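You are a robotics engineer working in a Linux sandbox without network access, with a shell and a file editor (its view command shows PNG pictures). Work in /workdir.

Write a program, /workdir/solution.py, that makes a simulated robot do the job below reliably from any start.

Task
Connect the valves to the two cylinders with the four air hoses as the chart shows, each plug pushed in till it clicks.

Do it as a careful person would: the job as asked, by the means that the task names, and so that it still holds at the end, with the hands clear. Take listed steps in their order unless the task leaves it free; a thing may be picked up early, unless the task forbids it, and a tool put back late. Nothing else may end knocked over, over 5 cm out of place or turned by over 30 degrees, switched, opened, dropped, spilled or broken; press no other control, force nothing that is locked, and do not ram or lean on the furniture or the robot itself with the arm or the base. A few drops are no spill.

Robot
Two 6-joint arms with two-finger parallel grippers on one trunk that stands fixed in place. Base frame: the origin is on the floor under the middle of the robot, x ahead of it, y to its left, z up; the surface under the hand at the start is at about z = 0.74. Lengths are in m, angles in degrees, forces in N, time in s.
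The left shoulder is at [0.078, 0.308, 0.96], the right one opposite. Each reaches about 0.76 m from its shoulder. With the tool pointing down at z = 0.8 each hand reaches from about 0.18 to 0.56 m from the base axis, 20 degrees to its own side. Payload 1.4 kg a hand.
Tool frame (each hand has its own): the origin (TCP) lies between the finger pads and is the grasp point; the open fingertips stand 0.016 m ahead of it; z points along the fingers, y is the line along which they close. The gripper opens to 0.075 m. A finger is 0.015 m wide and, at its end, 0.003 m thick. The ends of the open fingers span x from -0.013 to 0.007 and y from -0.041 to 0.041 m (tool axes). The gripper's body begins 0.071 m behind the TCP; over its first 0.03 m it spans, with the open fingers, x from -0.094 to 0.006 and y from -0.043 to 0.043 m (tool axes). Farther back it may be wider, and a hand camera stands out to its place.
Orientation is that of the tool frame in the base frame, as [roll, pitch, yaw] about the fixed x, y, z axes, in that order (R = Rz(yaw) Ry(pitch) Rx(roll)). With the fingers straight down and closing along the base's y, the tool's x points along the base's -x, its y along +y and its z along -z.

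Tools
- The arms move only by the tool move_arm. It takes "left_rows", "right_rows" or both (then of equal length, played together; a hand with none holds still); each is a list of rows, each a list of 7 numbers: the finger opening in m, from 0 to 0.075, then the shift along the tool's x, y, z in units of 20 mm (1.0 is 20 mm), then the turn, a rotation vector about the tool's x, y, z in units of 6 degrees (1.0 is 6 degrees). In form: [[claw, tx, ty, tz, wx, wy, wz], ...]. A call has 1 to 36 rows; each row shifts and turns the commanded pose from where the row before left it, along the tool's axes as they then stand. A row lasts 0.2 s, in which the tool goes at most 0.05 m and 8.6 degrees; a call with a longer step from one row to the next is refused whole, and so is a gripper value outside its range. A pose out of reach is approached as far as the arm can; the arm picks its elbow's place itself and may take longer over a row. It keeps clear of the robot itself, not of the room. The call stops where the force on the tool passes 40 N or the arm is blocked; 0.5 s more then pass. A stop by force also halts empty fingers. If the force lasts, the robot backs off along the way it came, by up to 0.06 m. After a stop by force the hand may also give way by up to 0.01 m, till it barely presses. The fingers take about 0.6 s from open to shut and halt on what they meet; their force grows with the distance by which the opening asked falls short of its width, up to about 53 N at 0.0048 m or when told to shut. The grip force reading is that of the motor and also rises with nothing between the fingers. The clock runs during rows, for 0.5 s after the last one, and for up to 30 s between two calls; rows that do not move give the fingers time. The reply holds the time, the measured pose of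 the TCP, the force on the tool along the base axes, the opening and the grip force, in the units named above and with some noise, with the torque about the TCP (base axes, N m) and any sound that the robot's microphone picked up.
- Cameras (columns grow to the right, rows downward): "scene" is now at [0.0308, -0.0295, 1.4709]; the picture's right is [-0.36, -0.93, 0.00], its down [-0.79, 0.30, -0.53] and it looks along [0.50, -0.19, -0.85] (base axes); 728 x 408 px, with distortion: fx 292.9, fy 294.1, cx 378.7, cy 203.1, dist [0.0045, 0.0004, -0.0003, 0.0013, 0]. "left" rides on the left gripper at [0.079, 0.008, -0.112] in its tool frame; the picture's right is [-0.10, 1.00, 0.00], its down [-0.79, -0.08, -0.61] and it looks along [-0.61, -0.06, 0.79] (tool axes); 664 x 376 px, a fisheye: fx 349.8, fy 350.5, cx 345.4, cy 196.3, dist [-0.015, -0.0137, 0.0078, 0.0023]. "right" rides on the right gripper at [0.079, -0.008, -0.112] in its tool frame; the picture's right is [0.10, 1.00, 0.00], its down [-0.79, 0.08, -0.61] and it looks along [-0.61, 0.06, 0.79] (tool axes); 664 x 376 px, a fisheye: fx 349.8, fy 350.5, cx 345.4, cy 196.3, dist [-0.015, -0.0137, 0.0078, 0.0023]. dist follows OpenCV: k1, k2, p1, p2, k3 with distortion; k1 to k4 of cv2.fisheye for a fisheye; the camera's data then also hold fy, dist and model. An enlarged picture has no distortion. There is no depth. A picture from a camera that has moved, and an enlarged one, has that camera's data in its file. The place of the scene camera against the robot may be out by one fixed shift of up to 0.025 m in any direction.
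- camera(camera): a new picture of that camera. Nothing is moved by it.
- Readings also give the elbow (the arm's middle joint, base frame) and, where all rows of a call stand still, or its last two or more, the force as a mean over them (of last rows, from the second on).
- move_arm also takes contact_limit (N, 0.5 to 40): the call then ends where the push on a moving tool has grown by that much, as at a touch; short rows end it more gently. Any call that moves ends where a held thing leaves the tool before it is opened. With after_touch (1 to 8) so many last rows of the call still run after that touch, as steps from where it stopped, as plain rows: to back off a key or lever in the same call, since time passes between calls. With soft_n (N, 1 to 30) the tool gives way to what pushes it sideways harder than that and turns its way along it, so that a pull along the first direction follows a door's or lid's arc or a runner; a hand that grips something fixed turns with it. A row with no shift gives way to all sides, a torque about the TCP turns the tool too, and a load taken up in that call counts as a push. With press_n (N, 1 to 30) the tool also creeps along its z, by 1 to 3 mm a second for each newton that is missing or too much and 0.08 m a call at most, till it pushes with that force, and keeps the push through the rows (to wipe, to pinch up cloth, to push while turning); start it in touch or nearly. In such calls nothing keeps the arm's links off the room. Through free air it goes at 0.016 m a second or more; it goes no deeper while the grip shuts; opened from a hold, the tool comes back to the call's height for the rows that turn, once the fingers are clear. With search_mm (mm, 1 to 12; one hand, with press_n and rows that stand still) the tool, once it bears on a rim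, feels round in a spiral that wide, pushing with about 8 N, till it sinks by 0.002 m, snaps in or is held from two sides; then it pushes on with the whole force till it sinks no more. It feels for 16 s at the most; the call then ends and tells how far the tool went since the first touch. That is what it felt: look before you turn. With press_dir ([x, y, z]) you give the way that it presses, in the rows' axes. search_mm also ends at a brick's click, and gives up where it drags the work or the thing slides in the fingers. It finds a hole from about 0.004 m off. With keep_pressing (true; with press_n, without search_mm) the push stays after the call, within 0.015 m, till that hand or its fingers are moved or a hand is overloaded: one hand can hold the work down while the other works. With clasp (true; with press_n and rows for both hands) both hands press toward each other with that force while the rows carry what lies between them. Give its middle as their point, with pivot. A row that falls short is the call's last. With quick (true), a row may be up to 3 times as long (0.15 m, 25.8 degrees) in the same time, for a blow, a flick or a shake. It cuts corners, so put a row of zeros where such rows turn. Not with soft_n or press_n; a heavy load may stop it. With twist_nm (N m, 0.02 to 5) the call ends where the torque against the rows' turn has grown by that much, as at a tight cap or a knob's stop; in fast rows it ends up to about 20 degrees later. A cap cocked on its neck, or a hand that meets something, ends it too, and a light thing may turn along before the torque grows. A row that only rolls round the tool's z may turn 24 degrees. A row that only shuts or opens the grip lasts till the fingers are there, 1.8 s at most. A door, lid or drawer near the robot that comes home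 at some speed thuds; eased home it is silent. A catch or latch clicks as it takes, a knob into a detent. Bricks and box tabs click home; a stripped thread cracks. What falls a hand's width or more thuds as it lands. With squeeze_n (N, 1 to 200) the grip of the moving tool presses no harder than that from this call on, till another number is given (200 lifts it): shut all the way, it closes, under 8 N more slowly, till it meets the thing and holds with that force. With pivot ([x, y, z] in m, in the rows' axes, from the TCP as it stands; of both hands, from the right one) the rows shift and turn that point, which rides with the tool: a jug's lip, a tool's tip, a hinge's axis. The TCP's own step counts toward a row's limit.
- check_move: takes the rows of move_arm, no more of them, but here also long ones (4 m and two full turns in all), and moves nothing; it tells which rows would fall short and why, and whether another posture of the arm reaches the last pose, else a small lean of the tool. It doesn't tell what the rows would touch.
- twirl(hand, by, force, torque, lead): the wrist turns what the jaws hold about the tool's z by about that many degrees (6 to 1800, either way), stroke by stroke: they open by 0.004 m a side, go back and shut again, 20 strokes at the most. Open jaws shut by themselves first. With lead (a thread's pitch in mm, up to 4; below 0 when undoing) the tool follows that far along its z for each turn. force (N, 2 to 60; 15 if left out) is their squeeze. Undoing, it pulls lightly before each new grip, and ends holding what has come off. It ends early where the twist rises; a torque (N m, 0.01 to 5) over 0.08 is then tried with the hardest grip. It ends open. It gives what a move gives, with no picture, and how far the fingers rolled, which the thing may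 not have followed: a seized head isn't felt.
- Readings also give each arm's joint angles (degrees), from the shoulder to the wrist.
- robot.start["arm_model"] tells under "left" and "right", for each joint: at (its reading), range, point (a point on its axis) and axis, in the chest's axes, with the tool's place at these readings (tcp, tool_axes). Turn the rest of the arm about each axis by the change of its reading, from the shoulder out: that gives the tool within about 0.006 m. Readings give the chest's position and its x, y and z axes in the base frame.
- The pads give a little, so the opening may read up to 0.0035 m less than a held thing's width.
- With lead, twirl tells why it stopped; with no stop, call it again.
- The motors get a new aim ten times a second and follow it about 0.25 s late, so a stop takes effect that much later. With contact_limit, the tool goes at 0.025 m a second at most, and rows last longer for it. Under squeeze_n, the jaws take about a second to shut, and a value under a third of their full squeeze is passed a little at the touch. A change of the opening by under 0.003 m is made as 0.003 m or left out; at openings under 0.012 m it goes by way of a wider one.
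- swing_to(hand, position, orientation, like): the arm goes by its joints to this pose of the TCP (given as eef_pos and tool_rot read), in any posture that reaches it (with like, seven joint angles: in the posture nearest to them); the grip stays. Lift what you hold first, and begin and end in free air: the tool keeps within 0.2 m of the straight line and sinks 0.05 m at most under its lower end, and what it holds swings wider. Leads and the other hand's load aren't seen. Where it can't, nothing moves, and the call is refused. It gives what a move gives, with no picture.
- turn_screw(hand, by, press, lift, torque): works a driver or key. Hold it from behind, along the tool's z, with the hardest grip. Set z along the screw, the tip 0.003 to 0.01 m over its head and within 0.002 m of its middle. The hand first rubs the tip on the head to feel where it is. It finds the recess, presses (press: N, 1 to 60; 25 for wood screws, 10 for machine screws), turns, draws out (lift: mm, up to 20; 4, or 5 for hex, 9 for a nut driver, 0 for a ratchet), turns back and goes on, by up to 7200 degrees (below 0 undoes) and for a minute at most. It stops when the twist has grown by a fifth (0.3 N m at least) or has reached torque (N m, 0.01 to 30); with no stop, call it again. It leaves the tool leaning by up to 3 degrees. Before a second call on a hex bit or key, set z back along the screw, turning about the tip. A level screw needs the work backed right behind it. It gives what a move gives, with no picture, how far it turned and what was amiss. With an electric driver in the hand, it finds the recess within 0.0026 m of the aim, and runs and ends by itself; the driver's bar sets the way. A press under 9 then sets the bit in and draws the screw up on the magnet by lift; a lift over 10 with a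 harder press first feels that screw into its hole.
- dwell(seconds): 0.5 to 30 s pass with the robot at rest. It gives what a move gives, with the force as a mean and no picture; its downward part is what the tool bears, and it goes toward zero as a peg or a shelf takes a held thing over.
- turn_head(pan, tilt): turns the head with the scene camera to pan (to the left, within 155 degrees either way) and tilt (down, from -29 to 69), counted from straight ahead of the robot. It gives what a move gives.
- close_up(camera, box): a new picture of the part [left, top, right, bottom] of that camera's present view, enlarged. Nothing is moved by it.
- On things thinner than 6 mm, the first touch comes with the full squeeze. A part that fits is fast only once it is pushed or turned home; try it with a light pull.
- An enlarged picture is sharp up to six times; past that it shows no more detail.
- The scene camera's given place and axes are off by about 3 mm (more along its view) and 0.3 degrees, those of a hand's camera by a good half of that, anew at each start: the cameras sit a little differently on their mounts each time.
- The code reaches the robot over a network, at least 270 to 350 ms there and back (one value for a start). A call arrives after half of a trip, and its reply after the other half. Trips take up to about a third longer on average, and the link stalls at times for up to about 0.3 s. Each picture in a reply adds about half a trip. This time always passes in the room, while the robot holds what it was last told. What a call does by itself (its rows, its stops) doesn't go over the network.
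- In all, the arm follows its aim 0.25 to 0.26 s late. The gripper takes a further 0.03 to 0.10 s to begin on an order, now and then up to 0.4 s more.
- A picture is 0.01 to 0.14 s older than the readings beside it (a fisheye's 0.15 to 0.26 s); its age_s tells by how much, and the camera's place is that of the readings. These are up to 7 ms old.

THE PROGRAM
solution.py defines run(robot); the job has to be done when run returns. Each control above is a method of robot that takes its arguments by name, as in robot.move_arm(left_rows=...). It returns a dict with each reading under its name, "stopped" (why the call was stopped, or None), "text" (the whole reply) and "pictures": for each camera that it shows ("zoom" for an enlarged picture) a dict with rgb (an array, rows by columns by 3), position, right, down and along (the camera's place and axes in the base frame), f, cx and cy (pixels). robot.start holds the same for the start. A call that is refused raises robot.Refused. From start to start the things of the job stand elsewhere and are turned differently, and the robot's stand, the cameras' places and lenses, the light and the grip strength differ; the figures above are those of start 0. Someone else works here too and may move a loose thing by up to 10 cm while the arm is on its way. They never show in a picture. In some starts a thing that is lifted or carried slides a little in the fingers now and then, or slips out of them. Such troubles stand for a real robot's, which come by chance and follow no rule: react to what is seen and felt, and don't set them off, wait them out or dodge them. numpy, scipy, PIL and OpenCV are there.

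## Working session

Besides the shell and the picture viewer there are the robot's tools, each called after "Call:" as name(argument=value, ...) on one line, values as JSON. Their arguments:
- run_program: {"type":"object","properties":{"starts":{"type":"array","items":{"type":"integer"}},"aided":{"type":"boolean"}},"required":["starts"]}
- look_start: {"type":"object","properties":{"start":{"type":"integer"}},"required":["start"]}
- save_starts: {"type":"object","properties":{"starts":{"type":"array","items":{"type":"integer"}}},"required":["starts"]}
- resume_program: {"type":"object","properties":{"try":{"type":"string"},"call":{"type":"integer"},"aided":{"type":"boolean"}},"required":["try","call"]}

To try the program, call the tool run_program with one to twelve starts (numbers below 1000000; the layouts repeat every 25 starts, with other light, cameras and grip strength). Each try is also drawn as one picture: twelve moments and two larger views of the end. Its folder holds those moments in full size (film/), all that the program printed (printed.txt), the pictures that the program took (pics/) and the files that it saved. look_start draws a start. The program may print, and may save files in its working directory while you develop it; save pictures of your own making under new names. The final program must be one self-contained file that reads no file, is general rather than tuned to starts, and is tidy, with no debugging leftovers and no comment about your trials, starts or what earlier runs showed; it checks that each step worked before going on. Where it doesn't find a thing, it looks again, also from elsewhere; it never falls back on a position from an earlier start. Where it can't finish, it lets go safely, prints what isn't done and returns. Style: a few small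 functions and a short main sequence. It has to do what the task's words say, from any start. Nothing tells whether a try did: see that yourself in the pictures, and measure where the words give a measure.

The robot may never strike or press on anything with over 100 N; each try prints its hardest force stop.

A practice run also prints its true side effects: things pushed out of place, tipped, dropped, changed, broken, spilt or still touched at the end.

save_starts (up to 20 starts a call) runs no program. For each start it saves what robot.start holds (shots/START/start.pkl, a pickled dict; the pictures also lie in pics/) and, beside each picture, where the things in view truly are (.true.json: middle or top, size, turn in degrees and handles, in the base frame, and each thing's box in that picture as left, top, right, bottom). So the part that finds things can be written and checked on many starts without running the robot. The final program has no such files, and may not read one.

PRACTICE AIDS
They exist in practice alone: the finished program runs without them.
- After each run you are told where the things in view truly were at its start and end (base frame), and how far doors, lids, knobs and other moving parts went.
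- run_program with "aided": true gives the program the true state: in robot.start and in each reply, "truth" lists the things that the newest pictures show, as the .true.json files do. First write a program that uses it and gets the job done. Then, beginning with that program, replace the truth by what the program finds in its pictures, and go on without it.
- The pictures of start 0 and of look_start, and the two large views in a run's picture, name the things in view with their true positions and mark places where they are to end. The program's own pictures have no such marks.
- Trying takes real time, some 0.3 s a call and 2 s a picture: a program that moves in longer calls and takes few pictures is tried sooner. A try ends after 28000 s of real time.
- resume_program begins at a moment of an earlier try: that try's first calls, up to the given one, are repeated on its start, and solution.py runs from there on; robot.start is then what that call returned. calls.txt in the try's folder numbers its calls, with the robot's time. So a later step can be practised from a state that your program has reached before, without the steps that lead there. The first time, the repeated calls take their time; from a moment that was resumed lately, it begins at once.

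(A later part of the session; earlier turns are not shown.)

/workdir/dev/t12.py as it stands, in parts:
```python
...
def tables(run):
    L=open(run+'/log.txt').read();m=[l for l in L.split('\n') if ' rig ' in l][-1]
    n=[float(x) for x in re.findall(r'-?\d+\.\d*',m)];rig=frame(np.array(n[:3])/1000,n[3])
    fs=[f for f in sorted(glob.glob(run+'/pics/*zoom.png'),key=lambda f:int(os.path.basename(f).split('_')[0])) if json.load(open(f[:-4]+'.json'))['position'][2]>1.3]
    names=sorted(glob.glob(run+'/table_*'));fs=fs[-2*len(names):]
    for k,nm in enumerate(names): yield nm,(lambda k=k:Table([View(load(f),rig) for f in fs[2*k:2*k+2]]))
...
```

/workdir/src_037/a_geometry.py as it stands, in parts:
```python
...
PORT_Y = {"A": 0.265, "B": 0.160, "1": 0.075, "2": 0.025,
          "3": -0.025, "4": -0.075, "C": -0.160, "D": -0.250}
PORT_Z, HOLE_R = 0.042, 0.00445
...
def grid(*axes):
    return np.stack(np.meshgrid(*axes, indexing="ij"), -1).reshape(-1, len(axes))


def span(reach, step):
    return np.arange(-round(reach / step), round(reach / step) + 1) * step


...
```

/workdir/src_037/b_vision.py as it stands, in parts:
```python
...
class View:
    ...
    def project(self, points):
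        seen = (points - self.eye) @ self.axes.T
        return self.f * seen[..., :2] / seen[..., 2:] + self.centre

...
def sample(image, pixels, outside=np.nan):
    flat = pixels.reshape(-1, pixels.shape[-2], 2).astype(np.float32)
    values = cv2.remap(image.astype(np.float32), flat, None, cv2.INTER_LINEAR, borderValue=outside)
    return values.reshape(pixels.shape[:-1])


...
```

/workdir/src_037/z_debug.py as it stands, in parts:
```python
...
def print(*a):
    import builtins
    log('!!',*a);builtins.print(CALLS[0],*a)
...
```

```bash
cd /workdir; cat dev/t12.py | head -30; cat > dev/t34.py <<'E'
from t12 import *
CH=dict(blue='A1',black='B2',yellow='3D',red='4C')
body = grid(np.arange(-0.029, -0.018, 0.002), span(0.004, 0.002), [PORT_Z])
def cov(t,c,n): return sample(t.masks[c], t.view.project(body + (0, PORT_Y[n], 0))).mean()
for run in sorted(glob.glob('runs/03[57]*')):
    T=list(tables(run));t=T[-1][1]();t0=T[0][1]()
    print(run[5:],' '.join(f'{cov(t,c,n):.2f}' for c in CH for n in CH[c]),'| empty max',round(max(cov(t0,c,n) for c in CH for n in CH[c]),2),flush=True)
E
python3 dev/t34.py
```

```text
from util import *
import re
g=lib();globals().update(g)
def tables(run):
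    L=open(run+'/log.txt').read();m=[l for l in L.split('\n') if ' rig ' in l][-1]
    n=[float(x) for x in re.findall(r'-?\d+\.\d*',m)];rig=frame(np.array(n[:3])/1000,n[3])
    fs=[f for f in sorted(glob.glob(run+'/pics/*zoom.png'),key=lambda f:int(os.path.basename(f).split('_')[0])) if json.load(open(f[:-4]+'.json'))['position'][2]>1.3]
    names=sorted(glob.glob(run+'/table_*'));fs=fs[-2*len(names):]
    for k,nm in enumerate(names): yield nm,(lambda k=k:Table([View(load(f),rig) for f in fs[2*k:2*k+2]]))
if __name__=='__main__':
    so=g['search_outline']
    def spy(*a):
        r=so(*a);S.append(round(float(r[0][1]),2));return r
    g['search_outline']=spy
    for run in sys.argv[1:]:
        for k,(nm,T) in enumerate(tables(run)):
            if k not in (1,2,3,10,14,20,26): continue
            S=[];t=T();print(nm[5:],round(t.edge,3),{c[:3]:(len(t.plugs[c]),''.join(t.ports(c))) for c in COLOURS},S)
035_start202 1.00 1.00 1.00 1.00 1.00 1.00 1.00 1.00 | empty max 0.0
035_start203 1.00 1.00 1.00 1.00 1.00 1.00 1.00 1.00 | empty max 0.0
035_start209 1.00 1.00 1.00 1.00 1.00 1.00 1.00 1.00 | empty max 0.0
035_start210 1.00 1.00 1.00 1.00 1.00 1.00 1.00 1.00 | empty max 0.0
035_start212 1.00 1.00 1.00 1.00 1.00 1.00 1.00 1.00 | empty max 0.0
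035_start213 1.00 1.00 1.00 1.00 1.00 1.00 1.00 1.00 | empty max 0.0
035_start216 1.00 1.00 1.00 1.00 1.00 1.00 1.00 1.00 | empty max 0.0
035_start217 1.00 1.00 1.00 1.00 1.00 1.00 1.00 1.00 | empty max 0.0
035_start218 1.00 1.00 1.00 1.00 1.00 1.00 1.00 1.00 | empty max 0.0
035_start220 1.00 1.00 1.00 1.00 1.00 1.00 1.00 1.00 | empty max 0.0
035_start221 1.00 1.00 1.00 1.00 1.00 1.00 1.00 1.00 | empty max 0.0
035_start222 1.00 1.00 1.00 1.00 1.00 1.00 1.00 1.00 | empty max 0.0
037_start301 1.00 1.00 1.00 1.00 1.00 1.00 1.00 1.00 | empty max 0.0
037_start302 1.00 1.00 1.00 1.00 1.00 1.00 1.00 1.00 | empty max 0.0
037_start304 1.00 1.00 1.00 1.00 1.00 1.00 1.00 1.00 | empty max 0.0
037_start305 1.00 1.00 1.00 1.00 1.00 1.00 1.00 1.00 | empty max 0.0
037_start306 1.00 1.00 1.00 1.00 1.00 1.00 1.00 1.00 | empty max 0.0
037_start307 1.00 1.00 1.00 1.00 1.00 1.00 1.00 1.00 | empty max 0.0
037_start310 1.00 1.00 1.00 1.00 1.00 1.00 1.00 1.00 | empty max 0.0
037_start311 1.00 1.00 1.00 1.00 1.00 1.00 1.00 1.00 | empty max 0.0
037_start312 1.00 1.00 1.00 1.00 1.00 1.00 1.00 1.00 | empty max 0.0
037_start315 1.00 1.00 1.00 1.00 1.00 1.00 1.00 1.00 | empty max 0.0
037_start318 1.00 1.00 1.00 1.00 1.00 1.00 1.00 1.00 | empty max 0.0
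037_start324 1.00 1.00 1.00 1.00 1.00 1.00 1.00 1.00 | empty max 0.0
```

```bash
cd /workdir; cp solution.py final_038.py; md5sum solution.py
```

```text
efbb3b8850af052842075bfebd11f14b  solution.py
```

Call:
run_program(starts=[25,26,27,28,29,30,31,32,33,34,35,36])

```text
start 25: the program ran to its end; ended at 963 s after 414 calls; force stops 0; side effects: none; picture: runs/038_start25/film.png
truly, at the start (base frame, m): blue air hose middle [0.582, 0.168, 0.747]; blue hose plug middle [0.408, 0.113, 0.749], turned 134.0 degrees; blue hose plug middle [0.756, 0.138, 0.749], turned -126.0 degrees; black air hose middle [0.569, -0.488, 0.744]; black hose plug middle [0.387, -0.47, 0.749], turned 61.0 degrees; yellow air hose middle [0.53, 0.297, 0.744]; yellow hose plug middle [0.379, 0.195, 0.749], turned 147.0 degrees; yellow hose plug middle [0.713, 0.298, 0.749], turned -113.0 degrees; red air hose middle [0.481, -0.556, 0.744]; red hose plug middle [0.319, -0.473, 0.749], turned 39.0 degrees; red hose plug middle [0.662, -0.537, 0.749], turned -60.0 degrees; hose chart middle [0.7, -0.125, 0.873], turned -96.0 degrees
truly, at the end (base frame, m): blue air hose middle [0.447, 0.095, 0.765]; blue hose plug middle [0.467, -0.015, 0.782], turned -90.0 degrees; black air hose middle [0.366, 0.002, 0.768]; black hose plug middle [0.467, 0.07, 0.782], turned -91.0 degrees; black hose plug middle [0.467, -0.065, 0.782], turned -89.0 degrees; yellow air hose middle [0.378, -0.227, 0.772]; yellow hose plug middle [0.467, -0.34, 0.782], turned -90.0 degrees; yellow hose plug middle [0.467, -0.115, 0.782], turned -90.0 degrees; red air hose middle [0.364, -0.207, 0.765]; red hose plug middle [0.467, -0.165, 0.782], turned -91.0 degrees; red hose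 plug middle [0.467, -0.25, 0.782], turned -90.0 degrees
The blue hose: it is caught on something and isn't forced.
The blue hose: it is caught on something and isn't forced.
The blue hose: it is caught on something and isn't forced.
The blue hose: it is caught on something and isn't forced.
The blue hose: it is caught on something and isn't forced.
The blue hose: it is caught on something and isn't forced.
The blue hose: it is caught on something and isn't forced.
The blue hose: it is caught on something and isn't forced.
The blue hose: it is caught on something and isn't forced.
The blue hose: it is caught on something and isn't forced.
Not done: no hose in port A.

start 26: the program ran to its end; ended at 828 s after 362 calls; force stops 0; side effects: none; picture: runs/038_start26/film.png
truly, at the start (base frame, m): blue air hose middle [0.584, 0.285, 0.744]; blue hose plug middle [0.412, 0.223, 0.749], turned 133.0 degrees; black air hose middle [0.594, -0.435, 0.744]; black hose plug middle [0.413, -0.417, 0.749], turned 61.0 degrees; black hose plug middle [0.755, -0.349, 0.749], turned -39.0 degrees; yellow air hose middle [0.541, 0.397, 0.744]; yellow hose plug middle [0.36, 0.374, 0.749], turned 120.0 degrees; red air hose middle [0.457, -0.494, 0.744]; red hose plug middle [0.309, -0.388, 0.749], turned 31.0 degrees; red hose plug middle [0.639, -0.501, 0.749], turned -69.0 degrees
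truly, at the end (base frame, m): blue air hose middle [0.372, 0.13, 0.768]; blue hose plug middle [0.467, 0.035, 0.782], turned -90.0 degrees; blue hose plug middle [0.467, 0.225, 0.782], turned -90.0 degrees; black air hose middle [0.366, 0.052, 0.769]; black hose plug middle [0.467, 0.12, 0.782], turned -90.0 degrees; black hose plug middle [0.467, -0.015, 0.782], turned -90.0 degrees; yellow air hose middle [0.378, -0.178, 0.773]; yellow hose plug middle [0.467, -0.29, 0.782], turned -90.0 degrees; yellow hose plug middle [0.467, -0.065, 0.782], turned -90.0 degrees; red air hose middle [0.363, -0.157, 0.766]; red hose plug middle [0.467, -0.115, 0.782], turned -91.0 degrees; red hose plug middle [0.467, -0.2, 0.782], turned -89.0 degrees
All eight plugs clicked in.

start 27: the program ran to its end; ended at 851 s after 358 calls; force stops 0; side effects: none; picture: runs/038_start27/film.png
truly, at the start (base frame, m): blue air hose middle [0.592, 0.273, 0.746]; blue hose plug middle [0.441, 0.177, 0.749], turned 148.0 degrees; blue hose plug middle [0.772, 0.258, 0.749], turned -120.0 degrees; black air hose middle [0.47, -0.384, 0.75]; black hose plug middle [0.319, -0.284, 0.749], turned 33.0 degrees; black hose plug middle [0.653, -0.385, 0.749], turned -67.0 degrees; yellow air hose middle [0.519, 0.256, 0.744]; yellow hose plug middle [0.352, 0.192, 0.749], turned 137.0 degrees; yellow hose plug middle [0.695, 0.209, 0.749], turned -128.0 degrees; red air hose middle [0.597, -0.464, 0.744]; red hose plug middle [0.431, -0.389, 0.749], turned 42.0 degrees; red hose plug middle [0.777, -0.436, 0.749], turned -58.0 degrees
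truly, at the end (base frame, m): blue air hose middle [0.372, 0.08, 0.769]; blue hose plug middle [0.467, -0.015, 0.782], turned -90.0 degrees; blue hose plug middle [0.467, 0.175, 0.782], turned -90.0 degrees; black air hose middle [0.365, 0.004, 0.775]; black hose plug middle [0.467, 0.07, 0.782], turned -90.0 degrees; black hose plug middle [0.467, -0.065, 0.782], turned -90.0 degrees; yellow air hose middle [0.378, -0.227, 0.772]; yellow hose plug middle [0.467, -0.34, 0.782], turned -90.0 degrees; yellow hose plug middle [0.467, -0.115, 0.782], turned -91.0 degrees; red air hose middle [0.363, -0.206, 0.765]; red hose plug middle [0.467, -0.165, 0.782], turned -91.0 degrees; red hose plug middle [0.466, -0.25, 0.782], turned -90.0 degrees
All eight plugs clicked in.

start 28: the program ran to its end; ended at 838 s after 361 calls; force stops 0; side effects: none; picture: runs/038_start28/film.png
truly, at the start (base frame, m): blue air hose middle [0.489, 0.307, 0.744]; blue hose plug middle [0.319, 0.241, 0.749], turned 135.0 degrees; blue hose plug middle [0.667, 0.269, 0.749], turned -126.0 degrees; black air hose middle [0.574, -0.382, 0.744]; black hose plug middle [0.396, -0.342, 0.749], turned 54.0 degrees; yellow air hose middle [0.594, 0.431, 0.744]; yellow hose plug middle [0.411, 0.428, 0.749], turned 114.0 degrees; red air hose middle [0.491, -0.484, 0.744]; red hose plug middle [0.322, -0.415, 0.749], turned 45.0 degrees; red hose plug middle [0.67, -0.448, 0.749], turned -55.0 degrees
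truly, at the end (base frame, m): blue air hose middle [0.372, 0.13, 0.767]; blue hose plug middle [0.467, 0.035, 0.782], turned -90.0 degrees; blue hose plug middle [0.467, 0.225, 0.782], turned -90.0 degrees; black air hose middle [0.366, 0.052, 0.769]; black hose plug middle [0.467, 0.12, 0.782], turned -90.0 degrees; black hose plug middle [0.467, -0.015, 0.782], turned -90.0 degrees; yellow air hose middle [0.378, -0.177, 0.772]; yellow hose plug middle [0.467, -0.29, 0.782], turned -90.0 degrees; yellow hose plug middle [0.467, -0.065, 0.782], turned -90.0 degrees; red air hose middle [0.364, -0.157, 0.766]; red hose plug middle [0.467, -0.115, 0.782], turned -90.0 degrees; red hose plug middle [0.467, -0.2, 0.782], turned -89.0 degrees
All eight plugs clicked in.

start 29: the program ran to its end; ended at 896 s after 387 calls; force stops 0; side effects: none; picture: runs/038_start29/film.png
truly, at the start (base frame, m): blue air hose middle [0.469, 0.237, 0.744]; blue hose plug middle [0.326, 0.124, 0.749], turned 152.0 degrees; blue hose plug middle [0.651, 0.252, 0.749], turned -109.0 degrees; black air hose middle [0.512, -0.328, 0.744]; black hose plug middle [0.352, -0.24, 0.749], turned 38.0 degrees; black hose plug middle [0.694, -0.312, 0.749], turned -62.0 degrees; yellow air hose middle [0.556, 0.386, 0.744]; yellow hose plug middle [0.375, 0.364, 0.749], turned 120.0 degrees; yellow hose plug middle [0.719, 0.303, 0.749], turned -140.0 degrees; red air hose middle [0.515, -0.494, 0.744]; red hose plug middle [0.335, -0.466, 0.749], turned 58.0 degrees; red hose plug middle [0.681, -0.417, 0.749], turned -42.0 degrees
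truly, at the end (base frame, m): blue air hose middle [0.373, 0.134, 0.765]; blue hose plug middle [0.467, 0.035, 0.782], turned -90.0 degrees; blue hose plug middle [0.467, 0.225, 0.782], turned -90.0 degrees; black air hose middle [0.366, 0.052, 0.767]; black hose plug middle [0.467, 0.12, 0.782], turned -91.0 degrees; black hose plug middle [0.467, -0.015, 0.782], turned -90.0 degrees; yellow air hose middle [0.378, -0.177, 0.772]; yellow hose plug middle [0.467, -0.29, 0.782], turned -90.0 degrees; yellow hose plug middle [0.467, -0.065, 0.782], turned -90.0 degrees; red air hose middle [0.364, -0.157, 0.764]; red hose plug middle [0.467, -0.115, 0.782], turned -91.0 degrees; red hose plug middle [0.467, -0.2, 0.782], turned -90.0 degrees
The blue hose: it is caught on something and isn't forced.
The blue hose: it is caught on something and isn't forced.
All eight plugs clicked in.

start 30: the program ran to its end; ended at 835 s after 357 calls; force stops 0; side effects: none; picture: runs/038_start30/film.png
truly, at the start (base frame, m): blue air hose middle [0.583, 0.408, 0.749]; blue hose plug middle [0.43, 0.313, 0.749], turned 146.0 degrees; black air hose middle [0.566, -0.324, 0.744]; black hose plug middle [0.397, -0.254, 0.749], turned 44.0 degrees; black hose plug middle [0.745, -0.29, 0.749], turned -56.0 degrees; yellow air hose middle [0.491, 0.507, 0.744]; yellow hose plug middle [0.314, 0.459, 0.749], turned 128.0 degrees; yellow hose plug middle [0.663, 0.449, 0.749], turned -132.0 degrees; red air hose middle [0.513, -0.421, 0.744]; red hose plug middle [0.336, -0.376, 0.749], turned 52.0 degrees; red hose plug middle [0.685, -0.361, 0.749], turned -48.0 degrees
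truly, at the end (base frame, m): blue air hose middle [0.372, 0.226, 0.772]; blue hose plug middle [0.467, 0.135, 0.782], turned -90.0 degrees; blue hose plug middle [0.467, 0.325, 0.782], turned -90.0 degrees; black air hose middle [0.366, 0.152, 0.77]; black hose plug middle [0.467, 0.22, 0.782], turned -90.0 degrees; black hose plug middle [0.467, 0.085, 0.782], turned -90.0 degrees; yellow air hose middle [0.378, -0.077, 0.772]; yellow hose plug middle [0.467, -0.19, 0.782], turned -90.0 degrees; yellow hose plug middle [0.467, 0.035, 0.782], turned -90.0 degrees; red air hose middle [0.364, -0.057, 0.765]; red hose plug middle [0.467, -0.015, 0.782], turned -90.0 degrees; red hose plug middle [0.467, -0.1, 0.782], turned -89.0 degrees; gauge beam middle [0.498, -0.728, 0.748], turned 0.0 degrees
All eight plugs clicked in.

start 31: the program ran to its end; ended at 850 s after 368 calls; force stops 0; side effects: none; picture: runs/038_start31/film.png
truly, at the start (base frame, m): blue air hose middle [0.55, 0.253, 0.744]; blue hose plug middle [0.373, 0.206, 0.749], turned 128.0 degrees; blue hose plug middle [0.722, 0.194, 0.749], turned -132.0 degrees; black air hose middle [0.592, -0.394, 0.744]; black hose plug middle [0.426, -0.318, 0.749], turned 42.0 degrees; black hose plug middle [0.772, -0.364, 0.749], turned -58.0 degrees; yellow air hose middle [0.557, 0.426, 0.744]; yellow hose plug middle [0.374, 0.419, 0.749], turned 115.0 degrees; yellow hose plug middle [0.711, 0.329, 0.749], turned -145.0 degrees; red air hose middle [0.466, -0.513, 0.744]; red hose plug middle [0.309, -0.421, 0.749], turned 36.0 degrees; red hose plug middle [0.648, -0.503, 0.749], turned -64.0 degrees
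truly, at the end (base frame, m): blue air hose middle [0.372, 0.13, 0.767]; blue hose plug middle [0.467, 0.035, 0.782], turned -90.0 degrees; blue hose plug middle [0.467, 0.225, 0.782], turned -90.0 degrees; black air hose middle [0.366, 0.052, 0.769]; black hose plug middle [0.467, 0.12, 0.782], turned -90.0 degrees; black hose plug middle [0.467, -0.015, 0.782], turned -90.0 degrees; yellow air hose middle [0.378, -0.177, 0.773]; yellow hose plug middle [0.467, -0.29, 0.782], turned -90.0 degrees; yellow hose plug middle [0.467, -0.065, 0.782], turned -91.0 degrees; red air hose middle [0.364, -0.157, 0.766]; red hose plug middle [0.467, -0.115, 0.782], turned -91.0 degrees; red hose plug middle [0.467, -0.2, 0.782], turned -90.0 degrees
All eight plugs clicked in.

start 32: the program ran to its end; ended at 755 s after 316 calls; force stops 0; side effects: none; picture: runs/038_start32/film.png
truly, at the start (base frame, m): blue air hose middle [0.491, 0.178, 0.744]; blue hose plug middle [0.34, 0.075, 0.749], turned 147.0 degrees; blue hose plug middle [0.672, 0.181, 0.749], turned -112.0 degrees; black air hose middle [0.608, -0.484, 0.744]; black hose plug middle [0.436, -0.423, 0.749], turned 47.0 degrees; black hose plug middle [0.785, -0.439, 0.749], turned -53.0 degrees; yellow air hose middle [0.461, 0.295, 0.744]; yellow hose plug middle [0.311, 0.191, 0.749], turned 148.0 degrees; yellow hose plug middle [0.643, 0.298, 0.749], turned -112.0 degrees; red air hose middle [0.497, -0.559, 0.744]; red hose plug middle [0.324, -0.499, 0.749], turned 48.0 degrees; red hose plug middle [0.678, -0.521, 0.749], turned -58.0 degrees
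truly, at the end (base frame, m): blue air hose middle [0.371, 0.082, 0.768]; blue hose plug middle [0.467, -0.015, 0.782], turned -90.0 degrees; blue hose plug middle [0.467, 0.175, 0.782], turned -90.0 degrees; black air hose middle [0.366, 0.002, 0.769]; black hose plug middle [0.467, 0.07, 0.782], turned -90.0 degrees; black hose plug middle [0.467, -0.065, 0.782], turned -90.0 degrees; yellow air hose middle [0.378, -0.228, 0.772]; yellow hose plug middle [0.467, -0.34, 0.782], turned -90.0 degrees; yellow hose plug middle [0.467, -0.115, 0.782], turned -90.0 degrees; red air hose middle [0.364, -0.207, 0.765]; red hose plug middle [0.467, -0.165, 0.782], turned -91.0 degrees; red hose plug middle [0.467, -0.25, 0.782], turned -90.0 degrees
All eight plugs clicked in.

start 33: the program ran to its end; ended at 1396 s after 602 calls; force stops 0; side effects: none; picture: runs/038_start33/film.png
truly, at the start (base frame, m): blue air hose middle [0.572, 0.334, 0.744]; blue hose plug middle [0.41, 0.249, 0.749], turned 141.0 degrees; black air hose middle [0.531, -0.223, 0.747]; black hose plug middle [0.376, -0.138, 0.749], turned 34.0 degrees; black hose plug middle [0.713, -0.229, 0.749], turned -65.0 degrees; yellow air hose middle [0.471, 0.459, 0.744]; yellow hose plug middle [0.308, 0.376, 0.749], turned 140.0 degrees; yellow hose plug middle [0.652, 0.438, 0.749], turned -120.0 degrees; red air hose middle [0.58, -0.431, 0.744]; red hose plug middle [0.399, -0.412, 0.749], turned 61.0 degrees; red hose plug middle [0.742, -0.347, 0.749], turned -39.0 degrees
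truly, at the end (base frame, m): blue air hose middle [0.372, 0.18, 0.769]; blue hose plug middle [0.467, 0.085, 0.782], turned -90.0 degrees; blue hose plug middle [0.467, 0.275, 0.781], turned -90.0 degrees; black air hose middle [0.425, -0.102, 0.75]; black hose plug middle [0.375, 0.057, 0.749], turned -18.0 degrees; black hose plug middle [0.574, -0.191, 0.75], turned -85.0 degrees; yellow air hose middle [0.378, -0.127, 0.772]; yellow hose plug middle [0.467, -0.24, 0.782], turned -90.0 degrees; yellow hose plug middle [0.467, -0.015, 0.782], turned -90.0 degrees; red air hose middle [0.364, -0.107, 0.765]; red hose plug middle [0.467, -0.065, 0.782], turned -91.0 degrees; red hose plug middle [0.467, -0.151, 0.782], turned -89.0 degrees; gauge beam middle [0.498, -0.778, 0.748], turned 0.0 degrees
Not done: no hose in port B, 2.

start 34: the program ran to its end; ended at 978 s after 412 calls; force stops 0; side effects: none; picture: runs/038_start34/film.png
truly, at the start (base frame, m): blue air hose middle [0.52, 0.41, 0.744]; blue hose plug middle [0.35, 0.345, 0.749], turned 134.0 degrees; blue hose plug middle [0.698, 0.371, 0.749], turned -126.0 degrees; black air hose middle [0.595, -0.294, 0.744]; black hose plug middle [0.413, -0.274, 0.749], turned 61.0 degrees; black hose plug middle [0.756, -0.21, 0.749], turned -39.0 degrees; yellow air hose middle [0.497, 0.534, 0.744]; yellow hose plug middle [0.316, 0.506, 0.749], turned 122.0 degrees; yellow hose plug middle [0.662, 0.457, 0.749], turned -138.0 degrees; red air hose middle [0.587, -0.396, 0.744]; red hose plug middle [0.405, -0.397, 0.749], turned 67.0 degrees; red hose plug middle [0.739, -0.295, 0.749], turned -33.0 degrees; gauge beam middle [0.498, -0.728, 0.748], turned 0.0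 degrees
truly, at the end (base frame, m): blue air hose middle [0.372, 0.23, 0.767]; blue hose plug middle [0.467, 0.135, 0.782], turned -90.0 degrees; blue hose plug middle [0.467, 0.325, 0.782], turned -90.0 degrees; black air hose middle [0.366, 0.152, 0.769]; black hose plug middle [0.466, 0.22, 0.782], turned -90.0 degrees; black hose plug middle [0.467, 0.085, 0.782], turned -90.0 degrees; yellow air hose middle [0.378, -0.077, 0.772]; yellow hose plug middle [0.467, -0.19, 0.782], turned -90.0 degrees; yellow hose plug middle [0.467, 0.035, 0.782], turned -90.0 degrees; red air hose middle [0.364, -0.057, 0.765]; red hose plug middle [0.467, -0.015, 0.782], turned -91.0 degrees; red hose plug middle [0.467, -0.1, 0.782], turned -90.0 degrees; gauge beam middle [0.498, -0.728, 0.748], turned 0.0 degrees
The black hose: the black plug is not where it was.
The black hose: it is caught on something and isn't forced.
All eight plugs clicked in.

start 35: the program ran to its end; ended at 889 s after 375 calls; force stops 0; side effects: none; picture: runs/038_start35/film.png
truly, at the start (base frame, m): blue air hose middle [0.585, 0.421, 0.755]; blue hose plug middle [0.408, 0.392, 0.749], turned 124.0 degrees; black air hose middle [0.59, -0.347, 0.746]; black hose plug middle [0.422, -0.283, 0.749], turned 43.0 degrees; black hose plug middle [0.761, -0.294, 0.749], turned -47.0 degrees; yellow air hose middle [0.522, 0.492, 0.744]; yellow hose plug middle [0.341, 0.473, 0.749], turned 119.0 degrees; yellow hose plug middle [0.684, 0.407, 0.749], turned -141.0 degrees; red air hose middle [0.561, -0.37, 0.744]; red hose plug middle [0.382, -0.369, 0.749], turned 66.0 degrees; red hose plug middle [0.701, -0.26, 0.749], turned -25.0 degrees; gauge beam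 middle [0.498, -0.728, 0.748], turned 0.0 degrees
truly, at the end (base frame, m): blue air hose middle [0.373, 0.224, 0.777]; blue hose plug middle [0.467, 0.135, 0.782], turned -90.0 degrees; blue hose plug middle [0.467, 0.325, 0.782], turned -90.0 degrees; black air hose middle [0.366, 0.152, 0.772]; black hose plug middle [0.467, 0.22, 0.782], turned -90.0 degrees; black hose plug middle [0.467, 0.085, 0.782], turned -90.0 degrees; yellow air hose middle [0.378, -0.077, 0.771]; yellow hose plug middle [0.467, -0.19, 0.782], turned -90.0 degrees; yellow hose plug middle [0.467, 0.035, 0.782], turned -90.0 degrees; red air hose middle [0.364, -0.057, 0.763]; red hose plug middle [0.467, -0.015, 0.782], turned -91.0 degrees; red hose plug middle [0.467, -0.1, 0.782], turned -90.0 degrees; gauge beam middle [0.498, -0.728, 0.748], turned 0.0 degrees
All eight plugs clicked in.

start 36: the program ran to its end; ended at 826 s after 362 calls; force stops 0; side effects: none; picture: runs/038_start36/film.png
truly, at the start (base frame, m): blue air hose middle [0.63, 0.304, 0.746]; blue hose plug middle [0.45, 0.279, 0.749], turned 122.0 degrees; blue hose plug middle [0.792, 0.223, 0.749], turned -141.0 degrees; black air hose middle [0.53, -0.423, 0.747]; black hose plug middle [0.385, -0.321, 0.749], turned 29.0 degrees; black hose plug middle [0.705, -0.404, 0.749], turned -55.0 degrees; yellow air hose middle [0.573, 0.279, 0.744]; yellow hose plug middle [0.427, 0.166, 0.749], turned 151.0 degrees; yellow hose plug middle [0.759, 0.319, 0.749], turned -91.0 degrees; red air hose middle [0.486, -0.398, 0.744]; red hose plug middle [0.322, -0.318, 0.749], turned 38.0 degrees; red hose plug middle [0.671, -0.382, 0.749], turned -66.0 degrees; hose chart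 middle [0.693, -0.132, 0.873], turned -94.0 degrees
truly, at the end (base frame, m): blue air hose middle [0.372, 0.08, 0.767]; blue hose plug middle [0.467, -0.015, 0.782], turned -90.0 degrees; blue hose plug middle [0.467, 0.175, 0.782], turned -90.0 degrees; black air hose middle [0.366, 0.002, 0.769]; black hose plug middle [0.467, 0.07, 0.782], turned -90.0 degrees; black hose plug middle [0.467, -0.065, 0.782], turned -90.0 degrees; yellow air hose middle [0.378, -0.228, 0.773]; yellow hose plug middle [0.467, -0.34, 0.782], turned -90.0 degrees; yellow hose plug middle [0.467, -0.115, 0.782], turned -90.0 degrees; red air hose middle [0.364, -0.207, 0.766]; red hose plug middle [0.467, -0.165, 0.782], turned -90.0 degrees; red hose plug middle [0.467, -0.25, 0.782], turned -90.0 degrees
All eight plugs clicked in.
```

```bash
cd /workdir && md5sum solution.py final_038.py && wc -l solution.py && ls runs | tail -15
```

```text
efbb3b8850af052842075bfebd11f14b  solution.py
efbb3b8850af052842075bfebd11f14b  final_038.py
1085 solution.py
037_start315
037_start318
037_start324
038_start25
038_start26
038_start27
038_start28
038_start29
038_start30
038_start31
038_start32
038_start33
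038_start34
038_start35
038_start36
```

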